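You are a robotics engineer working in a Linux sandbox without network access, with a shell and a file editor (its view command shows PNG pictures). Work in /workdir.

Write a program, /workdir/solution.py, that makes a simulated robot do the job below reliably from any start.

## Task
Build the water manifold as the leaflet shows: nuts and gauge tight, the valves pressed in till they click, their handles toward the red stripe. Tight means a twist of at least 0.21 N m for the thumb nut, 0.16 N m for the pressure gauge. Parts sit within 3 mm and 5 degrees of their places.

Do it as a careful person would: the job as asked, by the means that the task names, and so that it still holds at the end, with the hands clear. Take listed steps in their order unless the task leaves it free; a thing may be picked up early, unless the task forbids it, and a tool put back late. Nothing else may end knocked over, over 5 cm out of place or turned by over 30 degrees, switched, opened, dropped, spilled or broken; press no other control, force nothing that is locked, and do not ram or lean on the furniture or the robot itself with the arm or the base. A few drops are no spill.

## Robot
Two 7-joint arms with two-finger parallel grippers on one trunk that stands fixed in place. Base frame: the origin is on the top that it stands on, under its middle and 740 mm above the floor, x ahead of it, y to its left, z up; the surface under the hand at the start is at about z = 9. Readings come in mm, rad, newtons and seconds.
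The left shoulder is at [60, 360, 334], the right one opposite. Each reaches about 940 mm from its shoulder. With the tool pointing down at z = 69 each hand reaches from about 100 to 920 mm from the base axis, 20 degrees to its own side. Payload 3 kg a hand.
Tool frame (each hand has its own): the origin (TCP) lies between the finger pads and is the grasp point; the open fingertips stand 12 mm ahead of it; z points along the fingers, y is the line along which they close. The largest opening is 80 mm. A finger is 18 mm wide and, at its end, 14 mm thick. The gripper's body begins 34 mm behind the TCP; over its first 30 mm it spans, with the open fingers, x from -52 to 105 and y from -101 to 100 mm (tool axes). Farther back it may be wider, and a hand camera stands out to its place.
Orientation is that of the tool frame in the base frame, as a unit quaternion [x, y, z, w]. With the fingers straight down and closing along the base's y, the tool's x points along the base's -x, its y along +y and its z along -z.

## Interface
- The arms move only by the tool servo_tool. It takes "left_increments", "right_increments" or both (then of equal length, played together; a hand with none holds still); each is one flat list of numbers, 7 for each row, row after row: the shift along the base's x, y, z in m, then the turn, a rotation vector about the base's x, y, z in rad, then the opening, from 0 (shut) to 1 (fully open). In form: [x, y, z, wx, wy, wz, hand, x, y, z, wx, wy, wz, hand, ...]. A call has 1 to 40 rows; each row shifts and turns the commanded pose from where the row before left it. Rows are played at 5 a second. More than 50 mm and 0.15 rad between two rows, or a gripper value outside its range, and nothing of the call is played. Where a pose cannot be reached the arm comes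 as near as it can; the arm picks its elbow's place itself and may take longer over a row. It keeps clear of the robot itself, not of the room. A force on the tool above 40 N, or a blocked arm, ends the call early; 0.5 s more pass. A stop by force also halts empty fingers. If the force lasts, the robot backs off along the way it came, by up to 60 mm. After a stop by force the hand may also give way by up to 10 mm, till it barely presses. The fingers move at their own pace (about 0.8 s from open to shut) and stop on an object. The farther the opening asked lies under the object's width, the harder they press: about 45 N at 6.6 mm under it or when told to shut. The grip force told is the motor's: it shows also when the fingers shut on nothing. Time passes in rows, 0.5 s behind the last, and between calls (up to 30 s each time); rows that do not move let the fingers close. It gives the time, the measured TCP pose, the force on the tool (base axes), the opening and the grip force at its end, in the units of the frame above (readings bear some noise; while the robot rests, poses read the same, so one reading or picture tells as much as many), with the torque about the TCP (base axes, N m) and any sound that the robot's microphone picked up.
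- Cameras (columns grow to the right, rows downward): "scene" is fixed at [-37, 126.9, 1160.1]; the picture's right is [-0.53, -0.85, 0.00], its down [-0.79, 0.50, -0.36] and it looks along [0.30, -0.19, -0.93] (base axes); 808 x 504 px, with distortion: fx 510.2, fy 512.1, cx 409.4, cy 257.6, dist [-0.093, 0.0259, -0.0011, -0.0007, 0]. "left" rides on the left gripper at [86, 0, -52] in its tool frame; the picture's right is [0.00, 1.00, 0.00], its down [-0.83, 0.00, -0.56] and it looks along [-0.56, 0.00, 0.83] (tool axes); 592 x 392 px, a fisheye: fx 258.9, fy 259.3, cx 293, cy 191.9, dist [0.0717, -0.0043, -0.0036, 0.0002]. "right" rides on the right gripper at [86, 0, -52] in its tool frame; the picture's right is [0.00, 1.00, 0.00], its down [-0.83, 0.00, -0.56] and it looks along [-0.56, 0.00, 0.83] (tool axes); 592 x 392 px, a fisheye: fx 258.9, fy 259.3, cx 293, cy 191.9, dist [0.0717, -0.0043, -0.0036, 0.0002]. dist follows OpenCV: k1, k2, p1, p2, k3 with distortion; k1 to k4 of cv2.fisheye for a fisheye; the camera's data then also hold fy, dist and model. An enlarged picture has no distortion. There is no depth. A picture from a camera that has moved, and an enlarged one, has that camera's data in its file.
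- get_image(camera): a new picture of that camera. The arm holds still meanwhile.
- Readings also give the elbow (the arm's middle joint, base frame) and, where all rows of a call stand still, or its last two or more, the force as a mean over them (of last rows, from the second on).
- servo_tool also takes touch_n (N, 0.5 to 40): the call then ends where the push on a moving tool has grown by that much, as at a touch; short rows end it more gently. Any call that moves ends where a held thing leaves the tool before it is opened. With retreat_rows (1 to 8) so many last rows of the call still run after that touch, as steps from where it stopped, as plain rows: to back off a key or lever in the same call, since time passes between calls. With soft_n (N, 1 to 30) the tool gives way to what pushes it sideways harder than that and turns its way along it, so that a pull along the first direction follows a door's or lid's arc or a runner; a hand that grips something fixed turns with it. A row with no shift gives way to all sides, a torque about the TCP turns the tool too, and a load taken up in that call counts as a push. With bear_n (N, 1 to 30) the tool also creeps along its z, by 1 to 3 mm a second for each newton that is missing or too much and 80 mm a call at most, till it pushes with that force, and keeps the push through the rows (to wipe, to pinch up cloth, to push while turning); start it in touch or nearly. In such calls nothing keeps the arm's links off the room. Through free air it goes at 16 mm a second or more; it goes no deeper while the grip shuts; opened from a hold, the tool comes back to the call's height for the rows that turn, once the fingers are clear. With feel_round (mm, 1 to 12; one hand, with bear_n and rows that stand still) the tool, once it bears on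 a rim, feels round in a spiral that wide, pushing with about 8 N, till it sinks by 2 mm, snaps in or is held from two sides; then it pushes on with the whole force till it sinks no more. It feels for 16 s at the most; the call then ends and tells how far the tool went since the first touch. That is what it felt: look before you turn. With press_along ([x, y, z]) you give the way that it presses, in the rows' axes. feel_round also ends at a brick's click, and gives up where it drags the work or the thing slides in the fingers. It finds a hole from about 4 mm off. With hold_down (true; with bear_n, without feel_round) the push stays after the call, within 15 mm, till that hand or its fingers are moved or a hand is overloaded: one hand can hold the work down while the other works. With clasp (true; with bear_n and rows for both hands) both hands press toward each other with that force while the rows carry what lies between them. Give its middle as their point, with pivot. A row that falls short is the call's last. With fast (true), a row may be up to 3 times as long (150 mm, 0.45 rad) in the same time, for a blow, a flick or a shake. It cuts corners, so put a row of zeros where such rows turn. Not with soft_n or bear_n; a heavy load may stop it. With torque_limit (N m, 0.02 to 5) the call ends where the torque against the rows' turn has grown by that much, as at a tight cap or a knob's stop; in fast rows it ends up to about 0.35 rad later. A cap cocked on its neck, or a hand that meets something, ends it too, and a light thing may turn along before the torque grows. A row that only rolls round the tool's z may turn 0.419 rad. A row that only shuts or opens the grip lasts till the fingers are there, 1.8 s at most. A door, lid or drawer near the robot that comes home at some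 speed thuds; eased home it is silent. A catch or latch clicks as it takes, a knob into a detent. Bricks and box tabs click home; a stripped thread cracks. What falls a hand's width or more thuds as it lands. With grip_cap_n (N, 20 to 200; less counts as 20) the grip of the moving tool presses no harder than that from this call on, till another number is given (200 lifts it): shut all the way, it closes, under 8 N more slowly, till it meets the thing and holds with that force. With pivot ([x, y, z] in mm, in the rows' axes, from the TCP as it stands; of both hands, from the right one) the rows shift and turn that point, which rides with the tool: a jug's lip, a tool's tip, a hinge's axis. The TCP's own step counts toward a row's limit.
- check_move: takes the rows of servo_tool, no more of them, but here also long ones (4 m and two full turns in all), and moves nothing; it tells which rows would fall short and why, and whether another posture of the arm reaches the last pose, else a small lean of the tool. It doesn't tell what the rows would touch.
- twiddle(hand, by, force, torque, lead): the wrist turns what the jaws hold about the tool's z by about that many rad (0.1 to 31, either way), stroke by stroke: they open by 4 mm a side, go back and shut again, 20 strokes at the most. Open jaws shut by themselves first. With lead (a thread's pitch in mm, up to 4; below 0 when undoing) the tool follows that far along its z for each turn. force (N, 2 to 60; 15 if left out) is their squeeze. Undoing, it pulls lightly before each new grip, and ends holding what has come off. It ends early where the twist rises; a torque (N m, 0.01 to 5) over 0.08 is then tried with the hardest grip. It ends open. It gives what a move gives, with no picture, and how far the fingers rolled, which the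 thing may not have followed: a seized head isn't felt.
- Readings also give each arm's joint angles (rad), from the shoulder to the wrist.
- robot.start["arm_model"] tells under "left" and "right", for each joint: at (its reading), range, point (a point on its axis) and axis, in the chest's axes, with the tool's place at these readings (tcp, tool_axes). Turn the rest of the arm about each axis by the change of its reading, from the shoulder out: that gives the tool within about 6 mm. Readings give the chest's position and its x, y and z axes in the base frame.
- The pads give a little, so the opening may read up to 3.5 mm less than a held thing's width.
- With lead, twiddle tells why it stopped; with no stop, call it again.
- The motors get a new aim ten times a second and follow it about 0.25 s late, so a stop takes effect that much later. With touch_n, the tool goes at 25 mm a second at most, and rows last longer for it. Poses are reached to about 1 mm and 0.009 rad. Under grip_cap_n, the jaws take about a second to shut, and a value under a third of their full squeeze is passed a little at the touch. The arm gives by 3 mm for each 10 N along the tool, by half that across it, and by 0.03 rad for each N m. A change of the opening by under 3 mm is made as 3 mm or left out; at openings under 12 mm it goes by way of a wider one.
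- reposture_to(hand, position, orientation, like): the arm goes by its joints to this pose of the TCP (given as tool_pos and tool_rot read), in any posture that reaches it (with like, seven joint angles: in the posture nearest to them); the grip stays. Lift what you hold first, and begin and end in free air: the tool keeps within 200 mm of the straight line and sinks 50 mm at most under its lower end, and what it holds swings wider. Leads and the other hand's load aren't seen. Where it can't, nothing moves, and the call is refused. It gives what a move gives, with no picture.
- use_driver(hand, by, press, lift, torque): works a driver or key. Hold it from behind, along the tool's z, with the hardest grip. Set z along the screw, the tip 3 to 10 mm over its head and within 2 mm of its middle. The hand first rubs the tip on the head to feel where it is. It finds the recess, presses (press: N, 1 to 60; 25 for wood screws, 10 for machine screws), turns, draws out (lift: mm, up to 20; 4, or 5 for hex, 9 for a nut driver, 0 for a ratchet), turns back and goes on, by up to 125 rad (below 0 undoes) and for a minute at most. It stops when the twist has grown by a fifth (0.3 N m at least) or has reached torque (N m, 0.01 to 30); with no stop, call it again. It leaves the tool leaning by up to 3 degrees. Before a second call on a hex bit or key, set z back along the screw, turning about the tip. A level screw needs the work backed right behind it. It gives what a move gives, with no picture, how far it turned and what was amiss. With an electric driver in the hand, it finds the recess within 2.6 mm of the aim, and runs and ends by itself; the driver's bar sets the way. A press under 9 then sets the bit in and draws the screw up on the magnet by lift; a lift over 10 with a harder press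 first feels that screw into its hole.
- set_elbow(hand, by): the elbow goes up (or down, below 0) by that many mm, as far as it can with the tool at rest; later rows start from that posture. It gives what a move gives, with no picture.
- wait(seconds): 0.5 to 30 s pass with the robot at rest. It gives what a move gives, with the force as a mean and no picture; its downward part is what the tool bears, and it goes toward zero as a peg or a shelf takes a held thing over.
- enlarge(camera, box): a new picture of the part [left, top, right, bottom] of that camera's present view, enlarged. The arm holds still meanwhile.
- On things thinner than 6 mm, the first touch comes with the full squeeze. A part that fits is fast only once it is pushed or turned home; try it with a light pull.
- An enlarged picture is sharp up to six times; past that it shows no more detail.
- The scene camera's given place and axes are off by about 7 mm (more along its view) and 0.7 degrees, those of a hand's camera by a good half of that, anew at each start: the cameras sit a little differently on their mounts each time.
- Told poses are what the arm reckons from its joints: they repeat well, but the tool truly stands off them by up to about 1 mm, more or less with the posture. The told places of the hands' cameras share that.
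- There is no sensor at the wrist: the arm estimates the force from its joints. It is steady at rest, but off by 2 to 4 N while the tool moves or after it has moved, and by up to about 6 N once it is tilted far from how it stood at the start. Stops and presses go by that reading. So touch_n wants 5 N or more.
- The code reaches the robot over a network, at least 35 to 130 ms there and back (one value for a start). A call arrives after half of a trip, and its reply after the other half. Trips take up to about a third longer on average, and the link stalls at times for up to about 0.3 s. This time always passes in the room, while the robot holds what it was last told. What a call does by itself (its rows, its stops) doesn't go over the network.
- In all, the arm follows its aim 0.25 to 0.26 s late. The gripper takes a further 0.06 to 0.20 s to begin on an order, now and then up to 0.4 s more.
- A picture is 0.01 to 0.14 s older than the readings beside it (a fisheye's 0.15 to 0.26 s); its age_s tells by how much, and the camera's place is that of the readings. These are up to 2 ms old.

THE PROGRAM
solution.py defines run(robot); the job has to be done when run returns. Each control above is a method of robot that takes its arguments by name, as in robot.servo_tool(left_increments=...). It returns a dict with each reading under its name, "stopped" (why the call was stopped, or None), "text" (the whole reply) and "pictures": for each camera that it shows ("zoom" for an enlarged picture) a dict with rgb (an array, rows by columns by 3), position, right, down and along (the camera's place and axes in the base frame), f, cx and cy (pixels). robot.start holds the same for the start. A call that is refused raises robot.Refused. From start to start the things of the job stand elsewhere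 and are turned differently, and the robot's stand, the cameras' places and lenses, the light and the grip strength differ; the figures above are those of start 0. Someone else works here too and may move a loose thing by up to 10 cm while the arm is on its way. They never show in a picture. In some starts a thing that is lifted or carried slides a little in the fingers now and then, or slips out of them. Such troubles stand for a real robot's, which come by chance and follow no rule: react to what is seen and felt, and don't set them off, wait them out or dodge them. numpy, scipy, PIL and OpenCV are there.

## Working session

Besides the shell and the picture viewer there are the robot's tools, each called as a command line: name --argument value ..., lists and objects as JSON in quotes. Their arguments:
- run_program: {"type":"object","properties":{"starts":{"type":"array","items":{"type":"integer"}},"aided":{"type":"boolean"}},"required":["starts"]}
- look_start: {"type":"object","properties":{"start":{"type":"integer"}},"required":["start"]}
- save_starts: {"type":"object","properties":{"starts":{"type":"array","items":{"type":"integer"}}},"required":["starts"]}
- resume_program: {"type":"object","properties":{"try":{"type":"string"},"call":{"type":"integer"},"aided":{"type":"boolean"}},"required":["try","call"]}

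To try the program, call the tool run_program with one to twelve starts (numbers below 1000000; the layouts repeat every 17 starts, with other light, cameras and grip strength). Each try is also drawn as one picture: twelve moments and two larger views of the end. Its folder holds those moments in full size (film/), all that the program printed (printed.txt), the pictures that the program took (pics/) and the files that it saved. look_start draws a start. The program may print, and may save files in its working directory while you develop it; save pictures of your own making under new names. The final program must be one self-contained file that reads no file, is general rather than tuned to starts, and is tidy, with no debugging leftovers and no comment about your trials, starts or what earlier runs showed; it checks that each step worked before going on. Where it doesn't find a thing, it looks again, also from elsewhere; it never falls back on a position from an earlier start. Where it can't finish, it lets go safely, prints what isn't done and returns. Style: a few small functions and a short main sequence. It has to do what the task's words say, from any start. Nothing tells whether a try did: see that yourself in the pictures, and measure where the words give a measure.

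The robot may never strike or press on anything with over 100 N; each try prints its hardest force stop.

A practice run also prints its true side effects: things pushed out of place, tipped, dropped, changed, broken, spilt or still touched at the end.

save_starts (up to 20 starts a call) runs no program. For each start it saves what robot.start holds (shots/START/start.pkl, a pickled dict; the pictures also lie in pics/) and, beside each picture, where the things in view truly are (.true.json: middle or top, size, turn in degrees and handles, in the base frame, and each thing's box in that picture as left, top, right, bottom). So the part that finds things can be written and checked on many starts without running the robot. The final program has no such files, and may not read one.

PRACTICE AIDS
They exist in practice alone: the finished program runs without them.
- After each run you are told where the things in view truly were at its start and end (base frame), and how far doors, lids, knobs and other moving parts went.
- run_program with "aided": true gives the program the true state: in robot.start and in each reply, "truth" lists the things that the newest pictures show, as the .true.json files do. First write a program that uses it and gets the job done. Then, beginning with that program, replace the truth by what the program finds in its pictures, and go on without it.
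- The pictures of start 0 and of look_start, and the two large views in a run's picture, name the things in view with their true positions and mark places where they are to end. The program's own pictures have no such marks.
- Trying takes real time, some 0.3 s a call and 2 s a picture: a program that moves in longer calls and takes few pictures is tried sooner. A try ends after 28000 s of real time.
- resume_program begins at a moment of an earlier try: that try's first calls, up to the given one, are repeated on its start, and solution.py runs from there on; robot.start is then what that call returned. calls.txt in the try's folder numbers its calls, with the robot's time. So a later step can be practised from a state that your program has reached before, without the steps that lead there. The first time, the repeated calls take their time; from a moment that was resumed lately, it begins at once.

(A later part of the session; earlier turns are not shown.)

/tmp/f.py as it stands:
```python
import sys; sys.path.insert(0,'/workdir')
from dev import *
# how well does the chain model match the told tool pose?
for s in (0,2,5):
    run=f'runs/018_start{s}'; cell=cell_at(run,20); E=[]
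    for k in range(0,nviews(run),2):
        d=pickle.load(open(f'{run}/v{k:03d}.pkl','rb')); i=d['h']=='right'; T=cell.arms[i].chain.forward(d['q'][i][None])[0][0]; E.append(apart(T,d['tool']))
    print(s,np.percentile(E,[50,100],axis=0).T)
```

```bash
cd /workdir && wc -l src/*.py && cat build.sh
```

```text
   98 src/arm.py
  161 src/find.py
  116 src/geom.py
   98 src/kin.py
  136 src/main.py
  155 src/move.py
  175 src/plan.py
  147 src/see.py
   81 src/shapes.py
  106 src/view.py
  193 src/work.py
 1466 total
#!/bin/bash
# usage: build.sh [extra dev files]
cd /workdir
for f in geom shapes view see kin arm move find plan work main; do [ -f src/$f.py ] && cat src/$f.py; done > solution.py
for f in $([ $# -gt 0 ] && echo devlog.py) "$@"; do cat $f >> solution.py; done
python3 -c "import ast;ast.parse(open('/workdir/solution.py').read())"
```

```bash
cd /workdir && cat src/work.py src/main.py
```

```text
# ---------------------------------------------------------------- taking parts

HELD, SLIPPED = [.04, .04, .04, .01, .03, .02], [1, .04, 1, .01, 1, .02]


def look_about(cell, place, distance, *views):
    """Pictures of a place from two sides, with those that there are already."""
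    def from_aside(_, ways):
        return 6 * (1 - ways[:, 2]) + sum(25 * np.maximum(0, ways @ unit(view.T[:3, 3] - place) - 0.8) for view in views)

    while len(views) < 2:
        views += (cell.look(go_look(cell, cell.arms, place, distance, (0.1, 0.4, 0.65, 0.9), from_aside)),)
    return views


def seek_missing(cell, place):
    """Seek the parts whose place is not known: about a place, then on the whole bench."""
    if any(part.T is None for part in cell.parts):
        with contextlib.suppress(Trouble):
            find_parts(cell, look_about(cell, place * [1, 1, 0], 330), place, (220, 220))
    if any(part.T is None for part in cell.parts):
        find_parts(cell, overview(cell, cell.rng.uniform(-70, 70, 2)), apply(cell.plate.T, (40, 0, 0)), (400, 740))


def inspect(cell, part):
    """Look at a part from two sides and learn how it, and what lies about it, stands now."""
    middle = part.middle
    views = look_about(cell, middle, 210 + part.kind.radius / 2)
    for other in cell.parts:
        if other.T is not None and not other.placed and norm(other.middle - middle) < 150 + other.kind.radius:
            mask_known(views, cell.things(other))
            if other is part or other.kind.match(views, other.T[None])[1] > 0.8:
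                other.T = search(other.kind, views, cell.things(other), apply(other.T, [other.kind.heart]), other.T)
    find_parts(cell, views, middle, (140, 140))
    if part.T is None or norm(part.middle - middle) > 40:
        seek_missing(cell, middle)
        raise Trouble(f"the {part.kind.name} has been moved")


def close_up(cell, arm, kind, T):
    arm.rest()
    return cell.look(arm, apply(T, kind.corners))


def grasp(arm, part, k):
    """From before a grasp: go in, close the fingers and see that they hold the part."""
    before, opening, goal, width = arm.T, arm.opening, part.T @ part.kind.grasps[k], part.kind.widths[k]
    if not arm.slide(goal @ shift(z=-BACK / 3), touch_n=8)["stopped"]:
        arm.slide(goal, touch_n=8)
    if apart(arm.T, goal)[0] < 3.5:
        arm.grip(0)
        if -4.5 < arm.gap - width < 4:
            arm.load, arm.width = part, arm.gap
            arm.hold = part.kind.grasps[k] @ pose((inv(goal) @ arm.T)[:3, 3] * [1, 0, 1])
            return
        arm.grip(opening)
    arm.slide(before, touch_n=15)
    raise Trouble(f"the {part.kind.name} was not where the fingers went")


def measure_hold(cell, arm, *views):
    """See how the part lies between the fingers, where it may have slid or tipped; the picture of that."""
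    arm.rest()
    if arm.gap < arm.width - 4:
        raise Trouble(f"the {arm.load.kind.name} has slipped out")
    kind, views, things = arm.load.kind, [cell.look(arm), *views], cell.things()
    T, quality = kind.fit(views, arm.T @ inv(arm.hold), things, slack_along(arm.T, HELD), (5, 3, 2, 1.2))
    note("hold", kind.name, (inv(arm.T) @ T - inv(arm.hold))[:3, 3], np.degrees(rotvec(inv(arm.T) @ T @ arm.hold)), "q %.2f" % quality, err(cell, kind, T))
    if quality < 0.5:
        slid = [arm.T @ pose((0, 0, z), Y * tip) @ inv(arm.hold) for z in (0, 7) for tip in np.radians(np.arange(-30, 31, 10))]
        best = max((kind.fit(views, each, things, slack_along(arm.T, SLIPPED), (8, 4, 2, 1.2)) for each in slid), key=lambda fit: fit[1])
        note("slid?", (inv(arm.T) @ best[0] - inv(arm.hold))[:3, 3], np.degrees(rotvec(inv(arm.T) @ best[0] @ arm.hold)), "q %.2f" % best[1], err(cell, kind, best[0]))
        T = best[0] if best[1] > quality + 0.25 else T
    arm.hold = inv(T) @ arm.T
    return views[0]


def drag_clear(cell, part):
    """Slide a part out of a tight spot, with the shut fingertips on top of it."""
    def drag(arm, way, q):
        note("drag", part.kind.name, arm.name, part.middle, way)
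        arm.grip(0)
        travel(cell, arm, q)
        arm.slide(shift(z=-BACK - 20) @ arm.T, 3, touch_n=6)
        arm.play(way / 30, (0, 0, 0), 30, bear_n=7, press_along=[0, 0, -1])
        arm.slide(shift(z=BACK) @ arm.T, 8)
        part.T = pose(way) @ part.T

    first_that_works(drag, draggings(cell, part)[:6])


def pick_up(cell, kind, goals):
    """Take up a loose part of a kind in a way that leads to one of the goals."""
    def approach(arm, k, opening, q):
        note("pick", kind.name, arm.name, opening, kind.grasps[k][:3, 3], kind.grasps[k][:3, 2], (part.T @ kind.grasps[k])[:3, 2])
        arm.grip(opening)
        travel(cell, arm, q)

    loose = [part for part in cell.parts if part.kind is kind and not part.placed and part.T is not None]
    if not loose:
        seek_missing(cell, goals[0, :3, 3])
        raise Trouble(f"no {kind.name} was to be seen")
    part = min(loose, key=lambda part: (norm(part.middle - goals[0, :3, 3]) > 70, part.tries))
    part.tries += 1
    inspect(cell, part)
    if part.tries % 3 == 0 or not (options := pickings(cell, part, goals)):
        drag_clear(cell, part)
        raise Trouble(f"the {kind.name} lay in a tight spot")
    arm, k, _, _ = first_that_works(approach, options[:10])
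    T, quality = kind.fit([close_up(cell, arm, kind, part.T)], part.T, cell.things(part), LEVEL)
    note("last look", (T - part.T)[:3, 3], np.degrees(rotvec(T @ inv(part.T))), "q %.2f" % quality, err(cell, kind, T))
    if quality < 0.35:
        raise Trouble(f"the {kind.name} has been moved")
    part.T = T
    grasp(arm, part, k)
    if arm.slide(shift(z=15) @ arm.T, touch_n=15)["stopped"] and arm.gap > arm.width - 4:
        let_go(arm, TIGHT)
        raise Trouble(f"the {kind.name} is stuck")
    arm.slide(shift(z=kind.radius / 4) @ arm.T @ shift(z=-BACK * 0.7), 8, touch_n=20)
    measure_hold(cell, arm)


def hand_over(cell, giver, goals):
    """Pass the part to the other hand, which takes it by a grasp that leads to a goal."""
    def meet(k, q_giver, q_taker):
        note("meet", kind.widths[k], kind.grasps[k][:3, 3], kind.grasps[k][:3, 2], giver.chain.forward(q_giver[None])[0][0][:3, 2:].T)
        taker.grip(kind.widths[k] + SPARE)
        travel(cell, giver, q_giver)
        swing_to(cell, taker, q_taker)

    part, kind, taker = giver.load, giver.load.kind, cell.other(giver)
    costs = prospects(cell, kind, goals)[taker] + kind.beside(giver.hold, round(giver.gap) + 1)
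    options = [(k, *meeting(cell, giver, kind.grasps[k])) for k in np.argsort(costs)[:4] if costs[k] < np.inf]
    options.sort(key=lambda option: costs[option[0]] + option[1])
    k, _, _ = first_that_works(meet, [(k, *postures) for k, cost, *postures in options if cost < 60])
    view = close_up(cell, taker, kind, giver.T @ inv(giver.hold))
    measure_hold(cell, giver, view)
    T = giver.T @ inv(giver.hold)
    part.T, quality = kind.fit([view], T, [], FREE * 0.03)
    note("taker sees", (inv(T) @ part.T)[:3, 3], np.degrees(rotvec(inv(T) @ part.T)), "q %.2f" % quality, err(cell, kind, part.T))
    if kind.beside(giver.hold, round(giver.gap) - 4)[k] == np.inf:
        raise Trouble(f"the {kind.name} has slid in the fingers")
    grasp(taker, part, k)
    let_go(giver, SPARE)
    measure_hold(cell, taker)


def fetch(cell, kind, goals):
    """Get a part of a kind into a hand that can put it at one of the goals; that arm."""
    if not any(arm.load for arm in cell.arms):
        pick_up(cell, kind, goals)
    for _ in range(4):
        arm = max(cell.arms, key=lambda arm: bool(arm.load))
        if placings(cell, arm, kind, goals, arm.hold[None], [arm.gap])[0][0] < 30:
            return arm
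        hand_over(cell, arm, goals)
    raise Trouble(f"the {kind.name} cannot be brought to its place")


def let_go(arm, spare):
    """Open the fingers and draw back."""
    arm.load.T, arm.load = arm.T @ inv(arm.hold), None
    arm.grip(max(arm.width + spare, arm.gap))
    arm.slide(arm.T @ shift(z=-BACK), 10)


def set_down(cell, arm):
    """Lay what the hand holds on a free spot of the bench."""
    kind, spots = arm.load.kind, grid(cell.plate.T[:3, 3], (180, 540), 60).reshape(-1, 3)
    poses = shift(z=2) @ rest_poses(kind, spots)[::3]
    poses = poses[gaps(kind.shape, poses, cell.things()[1:]) > 45]
    poses = poses[gaps(hand_shape(round(arm.gap) + SPARE, BACK), poses @ arm.hold, cell.things(), 12) > 1]
    tools = poses[cell.rng.permutation(len(poses))[:150]] @ arm.hold
    q, cost = reach_costs(cell, arm, tools, kind.hover @ tools)
    best = np.argsort(cost + norm(tools[:, :2, 3] - (400, 0), axis=1) / 100)[:5]
    first_that_works(travel, [(cell, arm, q[k]) for k in best if cost[k] < np.inf])
    arm.slide(shift(z=-15) @ inv(kind.hover) @ arm.T, 3, touch_n=6)
    let_go(arm, SPARE)


def recover(cell, keep):
    """After trouble: seek a part that has left the fingers, and keep or lay down one that has not."""
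    for arm in cell.arms:
        if arm.load:
            arm.grip(0)
            if arm.gap < arm.width - 4:
                arm.load.T, arm.load = None, None
                arm.grip(80)
                seek_missing(cell, arm.T[:3, 3])
            elif not keep:
                set_down(cell, arm)


# ---------------------------------------------------------------- putting parts in

PITCH = 1.5


@dataclasses.dataclass
class Step:
    """One part to put in: its seat on its base, how high over it the part enters and rests, and what makes it fast."""
    name: str
    base: str
    seat: np.ndarray
    enters: float
    rests: float = 0
    fasten: object = None


def aim(cell, arm, base, seat):
    """See the held part and its place in the same picture; the tool's pose with the part seated."""
    view = measure_hold(cell, arm)
    others = [thing for thing in cell.things() if thing[1] is not base.T] + [(arm.load.kind.shape, arm.T @ inv(arm.hold))]
    place, fits = base.kind.fit([view], base.T, others, np.diag([.1, .1, .02, .002, .002, .005]), (3, 2, 1.2))
    note("aim", (place @ seat - base.T @ seat)[:3, 3], "q %.2f" % fits)
    return place @ seat @ arm.hold


def put_in(cell, arm, base, step):
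    """Bring the held part over its place and lower it till it rests there; the tool's pose with the part seated."""
    kind = arm.load.kind
    _, (k,), (q,) = placings(cell, arm, kind, base.T @ step.seat @ kind.turns, arm.hold[None], [arm.gap])
    seat = step.seat @ kind.turns[k]
    travel(cell, arm, q)
    for height in (step.enters + 10, step.enters + 3):
        seated = aim(cell, arm, base, seat)
        arm.slide(shift(z=height) @ seated, 4, touch_n=8)
    arm.slide(shift(z=step.rests - 3) @ seated, 2, touch_n=6)
    note("left", (arm.T - seated)[:3, 3])
    if (arm.T - seated)[2, 3] > step.rests + 2.5:
        arm.play((0, 0, 0), (0, 0, 0), 3, bear_n=8, feel_round=3, press_along=[0, 0, -1])
        note("left after feeling", (arm.T - seated)[:3, 3])
    if (arm.T - seated)[2, 3] > step.rests + 2.5 or arm.gap < arm.width - 4:
        arm.slide(kind.hover @ arm.T, touch_n=15)
        raise Trouble(f"the {kind.name} does not go in")
    return seated


def screw(torque, arm, seated):
    """Start the part on its thread under a light push, see that it has caught, and turn it down till it is tight."""
    ahead = np.array([arm.chain.low[6], arm.chain.high[6]]) - arm.q[6]
    roll = np.clip((ahead * (arm.chain.axis[6] @ arm.chain.tool[:3, 2])).max() - 0.1, 0.5, 2.4)
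    arm.play((0, 0, 0), -Z * roll / 20, 20, bear_n=6, pivot=((arm.T @ inv(arm.hold) - arm.T)[:3, 3] * [1, 1, 0]).tolist())
    started = arm.T
    note("started", (arm.T - seated)[:3, 3])
    reply = arm.slide(shift(z=6) @ started, 0.6, touch_n=9)
    note("pull", reply["stopped"], (arm.T - started)[:3, 3])
    arm.slide(started, 1, touch_n=6)
    for _ in range(4):
        reply = arm.call("twiddle", hand=arm.name, by=float(np.clip(4.5 * (arm.T - seated)[2, 3], 8, 28)), lead=0.9 * PITCH, torque=torque)
        note("left", (arm.T - seated)[:3, 3])
        if "twist" in (reply["stopped"] or ""):
            return True
    return False


def press(arm, seated):
    """Push the part home till it clicks."""
    for force in (30, 37):
        reply = arm.slide(shift(z=-15) @ seated, 1, touch_n=force)
        note("left", (arm.T - seated)[:3, 3])
        if "snap" in reply["text"] or "click" in reply["text"]:
            return True
    return False


def sits(cell, arm, part, goal):
    """Whether pictures from two sides show the part at its goal."""
    arm.rest()
    views = look_about(cell, apply(goal, part.kind.centre), 180 + part.kind.radius / 2, cell.look(arm))
    part.T, quality = part.kind.fit(views, goal, cell.things(part), np.diag([.3, .3, .3, .05, .05, .3]), (5, 3, 2, 1.2))
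    distance, angle = apart(part.T, goal)
    note("sits", part.kind.name, (part.T - goal)[:3, 3], np.degrees(rotvec(part.T @ inv(goal))), "q %.2f" % quality, err(cell, part.kind, part.T))
    return quality > 0.35 and distance < 2.8 and angle < 0.08


def install(cell, step):
    """Fetch a part, put it in, make it fast and see that it sits."""
    kind = kinds()[step.name]
    base = next((part for part in cell.parts if part.kind.name == step.base), cell.plate)
    goals = base.T @ step.seat @ kind.turns
    arm = fetch(cell, kind, goals)
    part, seated = arm.load, put_in(cell, arm, base, step)
    fast = step.fasten and step.fasten(arm, seated)
    let_go(arm, TIGHT + 1)
    goal = min(goals, key=lambda goal: apart(goal, part.T)[1])
    part.placed = sits(cell, arm, part, goal) and (fast or not step.fasten) or bool(fast)
    if not part.placed:
        raise Trouble(f"the {kind.name} does not sit in its place")


STEPS = [Step("blue bar", "plate", shift(45, 0, 26.2), 18), Step("red bar", "plate", shift(-45, 0, 26.2), 18),
         *(Step("strap", "plate", shift(0, y, 47.2), 24) for y in STUDS),
         *(Step("nut", "plate", shift(0, y, 64), 16, 8, functools.partial(screw, 0.33)) for y in STUDS),
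         Step("gauge", "blue bar", shift(0, GAUGE_PORT, 37.8), 8, 4.5, functools.partial(screw, 0.27)),
         *(Step(f"{colour} valve", f"{colour} bar", pose((0, y, 30.8), Z * np.pi), 15, 7, press)
           for colour in ("blue", "red") for y in PORTS)]


def persist(cell, action, *arguments):
    """Try an action till it works, eight times at most."""
    for attempt in range(8):
        try:
            return action(cell, *arguments)
        except Trouble as trouble:
            print(f"Trouble: {trouble}")
            note("TROUBLE", trouble)
            with contextlib.suppress(Trouble):
                recover(cell, keep=attempt % 2 == 0)
    raise Trouble("given up")


def run(robot):
    cell, todo = Cell(robot), list(STEPS)
    cell.start = robot.start
    with contextlib.suppress(Trouble):
        survey(cell)
        while todo:
            save(cell, "s%d" % (13 - len(todo)))
            persist(cell, install, todo[0])
            todo.pop(0)
    for arm in cell.arms:
        with contextlib.suppress(Trouble):
            recover(cell, keep=False)
            park(cell, arm, [cell.other(arm).q])
    print("Not done: " + ", ".join(step.name for step in todo) if todo else "The manifold is built.")
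    final(cell)
```

```bash
cd /workdir && cat src/geom.py src/shapes.py src/view.py
```

```text
import contextlib
import dataclasses
import functools
import itertools
import math

import cv2
import numpy as np
from numpy.linalg import inv, norm
from scipy import ndimage
from scipy.optimize import least_squares
from scipy.spatial import ConvexHull
from scipy.spatial.transform import Rotation

# ---------------------------------------------------------------- poses (4x4, mm)

X, Y, Z = np.eye(3)


def pose(p=(0, 0, 0), turn=(0, 0, 0)):
    """Pose from a position and a rotation vector or matrix."""
    T = np.eye(4)
    turn = np.asarray(turn, float)
    T[:3, :3] = turn if turn.ndim == 2 else cv2.Rodrigues(turn.copy())[0]
    T[:3, 3] = p
    return T


def shift(x=0.0, y=0.0, z=0.0):
    return pose((x, y, z))


def spin(axis, angle):
    return pose(turn=np.asarray(axis) * angle)


def shifts(points):
    return np.eye(4) + np.pad(np.asarray(points, float)[:, :, None], ((0, 0), (0, 1), (3, 0)))


def apply(T, points):
    return np.asarray(points, float) @ T[:3, :3].T + T[:3, 3]


def rotvec(T):
    return Rotation.from_matrix(T[:3, :3]).as_rotvec()


def unit(v):
    return v / np.maximum(norm(v, axis=-1, keepdims=True), 1e-9)


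def heading(v):
    return math.atan2(v[1], v[0])


def apart(A, B):
    """Distance (mm) and angle (rad) between two poses."""
    return norm(A[:3, 3] - B[:3, 3]), norm(rotvec(inv(A) @ B))


# ---------------------------------------------------------------- shapes


class Solid:
    """A convex piece of a thing, of one colour."""

    def __init__(self, colour, points):
        self.colour, self.hull = colour, ConvexHull(points)
        self.points = self.hull.points[self.hull.vertices]
        self.planes = np.unique(self.hull.equations.round(4), axis=0)
        self.centre = self.points.mean(0)
        self.radius = norm(self.points - self.centre, axis=1).max()

    def height(self, points):
        """How far the points stand over each face."""
        return points @ self.planes[:, :3].T + self.planes[:, 3]

    def entry(self, eye, rays):
        """How far along each ray the solid begins (inf: missed)."""
        speed = rays @ self.planes[:, :3].T
        t = -self.height(eye) / np.where(np.abs(speed) < 1e-9, 1e-9, speed)
        near, far = np.where(speed < 0, t, 0).max(1), np.where(speed >= 0, t, np.inf).min(1)
        return np.where(near < far, near, np.inf)

    def outline(self, eye, step):
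        """Points on the outline as seen from eye, and the outward directions there."""
        front = self.hull.equations @ [*eye, 1] > 0
        face, corner = np.nonzero(front[:, None] & ~front[self.hull.neighbors])
        a, b = (self.hull.points[self.hull.simplices[face, (corner + k) % 3]] for k in (1, 2))
        out = np.cross(b - a, unit((a + b) / 2 - eye))
        lengths = norm(out, axis=1) + 1e-9
        ends = np.cumsum(lengths)
        s = np.arange(step / 2, lengths.sum(), step)
        i = np.searchsorted(ends, s)
        points = b[i] + (a - b)[i] * ((ends[i] - s) / lengths[i])[:, None]
        return points, unit(out[i]) * np.sign(((points - self.centre) * out[i]).sum(1, keepdims=True))


def box(colour, x, y, z, bevel=0.0):
    corners = np.array(list(itertools.product(x, y, z)), float)
    inward = np.sign(corners.mean(0) - corners) * bevel
    return Solid(colour, np.vstack([corners + inward * (1 - axis) for axis in np.eye(3)]))


def mirrored(points, sides=(1,)):
    """A plain solid from its corners on the +y side."""
    return Solid(None, [(sx * x, sy * y, z) for x, y, z in points for sx in sides for sy in (1, -1)])


def rod(colour, width, span, at=(0, 0), along=2, bevel=0.0, sides=28):
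    angles = np.arange(sides) * 2 * np.pi / sides
    rings = [(width / 2, span[0] + bevel), (width / 2, span[1] - bevel),
             (width / 2 - bevel, span[0]), (width / 2 - bevel, span[1])]
    points = [(at[0] + r * np.cos(a), at[1] + r * np.sin(a), h) for r, h in rings for a in angles]
    return Solid(colour, np.roll(points, along + 1, axis=1))


def gaps(shape, poses, things, far=60.0):
    """The room (mm, at most far) between a shape at each of its poses and the things."""
    poses = np.asarray(poses).reshape(-1, 4, 4)
    room, centres, radii = np.full(len(poses), float(far)), np.array([a.centre for a in shape]), [a.radius for a in shape]
    for solids, T in things:
        M = inv(T) @ poses
        places = centres @ M[:, :3, :3].swapaxes(1, 2) + M[:, None, :3, 3]
        for b in solids:
            close = b.height(places).max(-1) - radii < room[:, None]
            for k in np.flatnonzero(close.any(0)):
                a, near = shape[k], close[:, k]
                R, t = M[near, :3, :3], M[near, None, :3, 3]
                split = np.maximum(b.height(a.points @ R.swapaxes(1, 2) + t).min(1).max(1),
                                   a.height((b.points - t) @ R).min(1).max(1))
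                room[near] = np.minimum(room[near], split)
    return room


@functools.cache
def hand_shape(gap, back=0):
    """Fingers, body, camera and wrist in the tool frame, with the space they pass as they draw back that far."""
    profile = [(9, 0, 12), (9, 14, 12), (9, 14, -2), (11, 0, -34), (11, 27, -34)]
    shape = [Solid(None, [(sx * x, sy * (gap / 2 + y), z) for x, y, z in profile for sx in (1, -1)]) for sy in (1, -1)]
    shape += [mirrored([(17, 98, -34), (21, 102, -42), (24, 102, -160), (44, 20, -160)], (1, -1)),
              mirrored([(20, 15, -104), (70, 15, -62), (92, 15, -48), (103, 15, -48), (114, 15, -72), (94, 15, -90)]),
              box(None, (-53, -20), (-19, 19), (-100, -45), 1), rod(None, 100, (-260, -108), sides=12)]
    return [Solid(None, np.vstack([solid.points, solid.points - back * Z])) for solid in shape]


def bar_shape(colour):
    shape = [box(colour, (-14.6, 14.6), (-160, 159.5), (0.2, 29.7), 0.6),
             rod("brass", 26.2, (159.5, 167.5), (15, 0), 1), rod("brass", 20.6, (167.5, 185.2), (15, 0), 1, 0.7)]
    shape += [box(colour, (-18.5, 18.5), (y - 3, y + 3), (0.2, 30.8), 0.4) for y in (-118.7, 118.7)]
    for y in PORTS:
        shape += [rod(colour, 28, (29.7, 45), (0, y), bevel=0.5), rod("bore", 15.9, (44.9, 45.05), (0, y))]
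    if colour == "blue":
        shape += [rod("brass", 24.6, (29.7, 45.3), (0, GAUGE_PORT), bevel=0.5),
                  rod("bore", 12.2, (45.2, 45.35), (0, GAUGE_PORT))]
    return shape


def valve_shape(colour):
    return [rod("brass", 15.3, (0, 14.7), bevel=1), rod("brass", 24.5, (14.7, 19)),
            box(colour, (-11.7, 11.7), (-11.7, 11.7), (19, 50.5), 1.2), rod(colour, 22, (50.5, 66.8), bevel=1),
            rod("pale", 18, (66.8, 67)), rod(colour, 10, (67, 67.05)), rod("brass", 8.5, (11.7, 18), (0, 35), 0),
            box("pale", (18, 23.8), (-5.3, 5.3), (20, 54.6), 0.8)]


def plate_shape():
    """x runs from the red stripe to the blue one, y toward the inlets."""
    shape = [box("grey", (-103, 103), (-190, 190), (0, 18)),
             box("blue", (70.2, 91.8), (-19.8, 109.8), (18, 18.1)), box("red", (-91.8, -70.2), (-19.8, 109.8), (18, 18.1))]
    for y in STUDS:
        span = (y - 11.8, y + 11.8)
        shape += [box("dark", x, span, (18, top), 0.6) for x, top in
                  [((-69.8, 69.8), 26.2), ((-29.1, 29.1), 43.7), ((61, 69.7), 43.7), ((-69.7, -61), 43.7)]]
        shape.append(rod("pale", 8.2, (43.7, 79.5), (0, y), bevel=1))
    return shape


LENS = [Solid(None, [(86, y, -52) for y in (-15, 15)] + [(x, y, z) for x, z in ((80, -26), (60, -42)) for y in (-20, 20)])]
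STUDS, PORTS, GAUGE_PORT = (135.0, -135.0), (91.8, 35.8, -20.2), -83.3
PLATE = plate_shape()
STRAP = [box("pale", (-67.8, 67.8), (-12, 12), (16.8, 16.9)), box("pale", (-61.8, 61.8), (-12, 12), (8.8, 8.9)),
         box("steel", (-67.8, 67.8), (-12, 12), (8.9, 16.8)), rod("bore", 9.4, (8.75, 16.95)),
         box("steel", (61.8, 67.8), (-12, 12), (0, 8.9)), box("steel", (-67.8, -61.8), (-12, 12), (0, 8.9))]
NUT = [rod("brass", 17, (0, 7)), rod("dark", 31.3, (7, 18.9), bevel=0.3)]
GAUGE = [rod("brass", 11.5, (0, 8)), rod("brass", 20, (8, 19.5)), rod("pale", 49, (19.5, 19.6)),
         rod("chrome", 50, (19.6, 41.7)), rod("pale", 49.4, (41.7, 41.8))]
BLOCK = [box("brown", (-108, 108), (-108, 108), (0, 20))]
LEAFLET = [Solid("print", [(x, y, z) for x, z in [(0, 0), (134, 265), (193, 0)] for y in (-210, 210)])]
TABLE = [box("wood", (-2000, 2000), (-2000, 2000), (-100, 0))]
WALLS = [box(None, (480, 900), (-2000, 2000), (0, 1500)), box(None, (-1000, 900), (-1200, -800), (0, 1500)),
         box(None, (140, 900), (-2000, 2000), (730, 1500))]
POLE = [rod(None, 104, (0, 90), sides=12), box(None, (-120, 72), (-36, 36), (90, 122)),
        box(None, (-200, 25), (-45, 45), (122, 1200))]
FOOT = [Solid(None, np.vstack([rod(None, 148, (0, 20), sides=16).points, rod(None, 120, (20, 140), sides=16).points])),
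        mirrored([(-155, 70, 0), (-155, 70, 90), (-15, 96, 0), (-15, 96, 25), (-60, 96, 25), (0, 60, 140)]),
        rod(None, 120, (140, 390), sides=16)]


# ---------------------------------------------------------------- pictures

TONES = {"red": (162, 52, 47), "blue": (57, 92, 137), "brass": (182, 142, 57), "pale": (207, 200, 192),
         "dark": (67, 65, 64), "brown": (132, 102, 72), "bore": (32, 32, 34), "print": (200, 195, 188),
         "grey": (142, 142, 138), "wood": (202, 177, 132), "steel": (150, 130, 100)}


class View:
    """One picture with the pose of its camera."""

    def __init__(self, picture, mount=np.eye(4)):
        axes = np.array([picture["right"], picture["down"], picture["along"]]).T
        self.told = pose(picture["position"], Rotation.from_matrix(axes).as_matrix())
        self.T = self.told @ mount
        self.rgb = picture["rgb"]
        self.soft = cv2.GaussianBlur(self.rgb.astype(np.float32), (0, 0), 0.8) + 12
        self.f = np.array([picture["f"], picture.get("fy", picture["f"])])
        self.centre = np.array([picture["cx"], picture["cy"]])
        self.dist = picture["dist"] if picture.get("model") == "fisheye" else None

    def bend(self, angle):
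        """Image radius, in focal lengths, of a ray this far off the axis."""
        if self.dist is None:
            return np.tan(np.minimum(angle, 1.5))
        return angle * np.polyval([*self.dist[::-1], 1], np.minimum(angle, 1.5) ** 2)

    def project(self, points, camera=None):
        p = apply(inv(self.T if camera is None else camera), points)
        r = np.hypot(p[..., 0], p[..., 1]) + 1e-9
        return self.centre + self.f * p[..., :2] * (self.bend(np.arctan2(r, p[..., 2])) / r)[..., None]

    def rays(self, pixels):
        q = (np.asarray(pixels, float) - self.centre) / self.f
        angles = np.linspace(0, 1.5, 1500)
        angle = np.interp(norm(q, axis=-1), self.bend(angles), angles)[..., None]
        return np.concatenate([unit(q) * np.sin(angle), np.cos(angle)], -1) @ self.T[:3, :3].T

    def on_level(self, pixels, z):
        rays = self.rays(pixels)
        return self.T[:3, 3] + rays * ((z - self.T[2, 3]) / rays[..., 2:])

    def inside(self, pixels, margin=2):
        return ((pixels > margin) & (pixels < np.array(self.rgb.shape[1::-1]) - margin - 1)).all(-1)

    def sample(self, image, pixels):
        return cv2.remap(image, pixels.astype(np.float32), None, cv2.INTER_LINEAR, borderMode=cv2.BORDER_REPLICATE)


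def first_hit(things, eye, rays):
    """The depth and the solid that each ray meets first; eye is one point, or one for each ray."""
    depth, met = np.full(len(rays), np.inf), np.full(len(rays), None)
    for solids, T in things:
        origins, ways = np.broadcast_arrays(apply(inv(T), eye), rays @ T[:3, :3])
        for solid in solids:
            towards = solid.centre - origins
            i = np.flatnonzero((towards ** 2).sum(1) - (towards * ways).sum(1) ** 2 < solid.radius ** 2)
            if len(i):
                entry = solid.entry(origins[i], ways[i])
                nearer = entry < depth[i]
                depth[i[nearer]], met[i[nearer]] = entry[nearer], solid
    return depth, met


def visible_outline(view, shape, T, others, step):
    """Outline points that nothing hides, their outward directions, and how the colour changes there (nan: unknown)."""
    eye, things = view.T[:3, 3], [(shape, T), *others]
    rims = [(solid, *solid.outline(apply(inv(T), eye), step)) for solid in shape if solid.colour != "steel"]
    points, out = (np.vstack([rim[k] for rim in rims]) for k in (1, 2))
    owner, depth = np.concatenate([[rim[0]] * len(rim[1]) for rim in rims]), norm(apply(T, points) - eye, axis=1)
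    (near, on), (next_to, beside) = (first_hit(things, eye, unit(apply(T, points + side * out) - eye)) for side in (-0.2, 1))
    own, shown, other = (np.array([solid and solid.colour or "" for solid in solids]) for solids in (owner, on, beside))
    keep = (view.inside(view.project(apply(T, points)), 4) & ((on == owner) | (near > depth - 1) & (shown == own))
            & (next_to > depth + np.where(other == "", 25, -8)) & (own != other))
    change = np.subtract(*(np.log([TONES.get(c, (np.nan,) * 3) for c in colours[keep]]).reshape(-1, 3) for colours in (own, other)))
    return points[keep], out[keep], unit(change - 0.7 * change.mean(1, keepdims=True))


def find_edges(view, shape, T, others, reach, step):
    """For each outline point the nearby place in the picture where its colour ends."""
    points, out, change = visible_outline(view, shape, T, others, step)
    if not len(points):
        return points, np.zeros((0, 2)), np.zeros((0, 2)), np.zeros(0)
    pixels = view.project(apply(T, points))
    per_mm = view.project(apply(T, points + out)) - pixels
    scale = norm(per_mm, axis=1)
    n = int(np.clip(reach * np.median(scale), 3, 40)) + 3
    offsets = np.arange(-n, n + 1)
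    lines = view.sample(view.soft, pixels[:, None] + offsets[None, :, None] * unit(per_mm)[:, None])
    slopes = np.gradient(np.log(lines), axis=1)
    fall = np.where(np.isnan(change[:, :1]), norm(slopes - 0.7 * slopes.mean(2, keepdims=True), axis=2),
                    -np.einsum("ijk,ik->ij", slopes, change))
    best = (fall * (1 - 0.5 * (offsets / n) ** 2))[:, 3:-3].argmax(1) + 3
    rows, about = np.arange(len(best))[:, None], best[:, None] + np.arange(-3, 4)
    steps = np.abs(np.diff(lines[rows, about], axis=1)).sum(2) ** 2 + 1e-6
    place = offsets[best] + steps @ np.arange(-2.5, 3) / steps.sum(1)
    a, b, c = fall[rows, about[:, 2:5]].T
    weight = np.clip((b - 0.006) / 0.02, 0, 1) * (b >= np.maximum(a, c))
    return points, pixels + place[:, None] * unit(per_mm), per_mm / scale[:, None] ** 2, weight


def misfit(view, edges, T, camera=None):
    """How far (mm) each outline point lies from the edge that was found for it."""
    points, pixels, normal, _ = edges
    return ((view.project(apply(T, points), camera) - pixels) * normal).sum(1)
```

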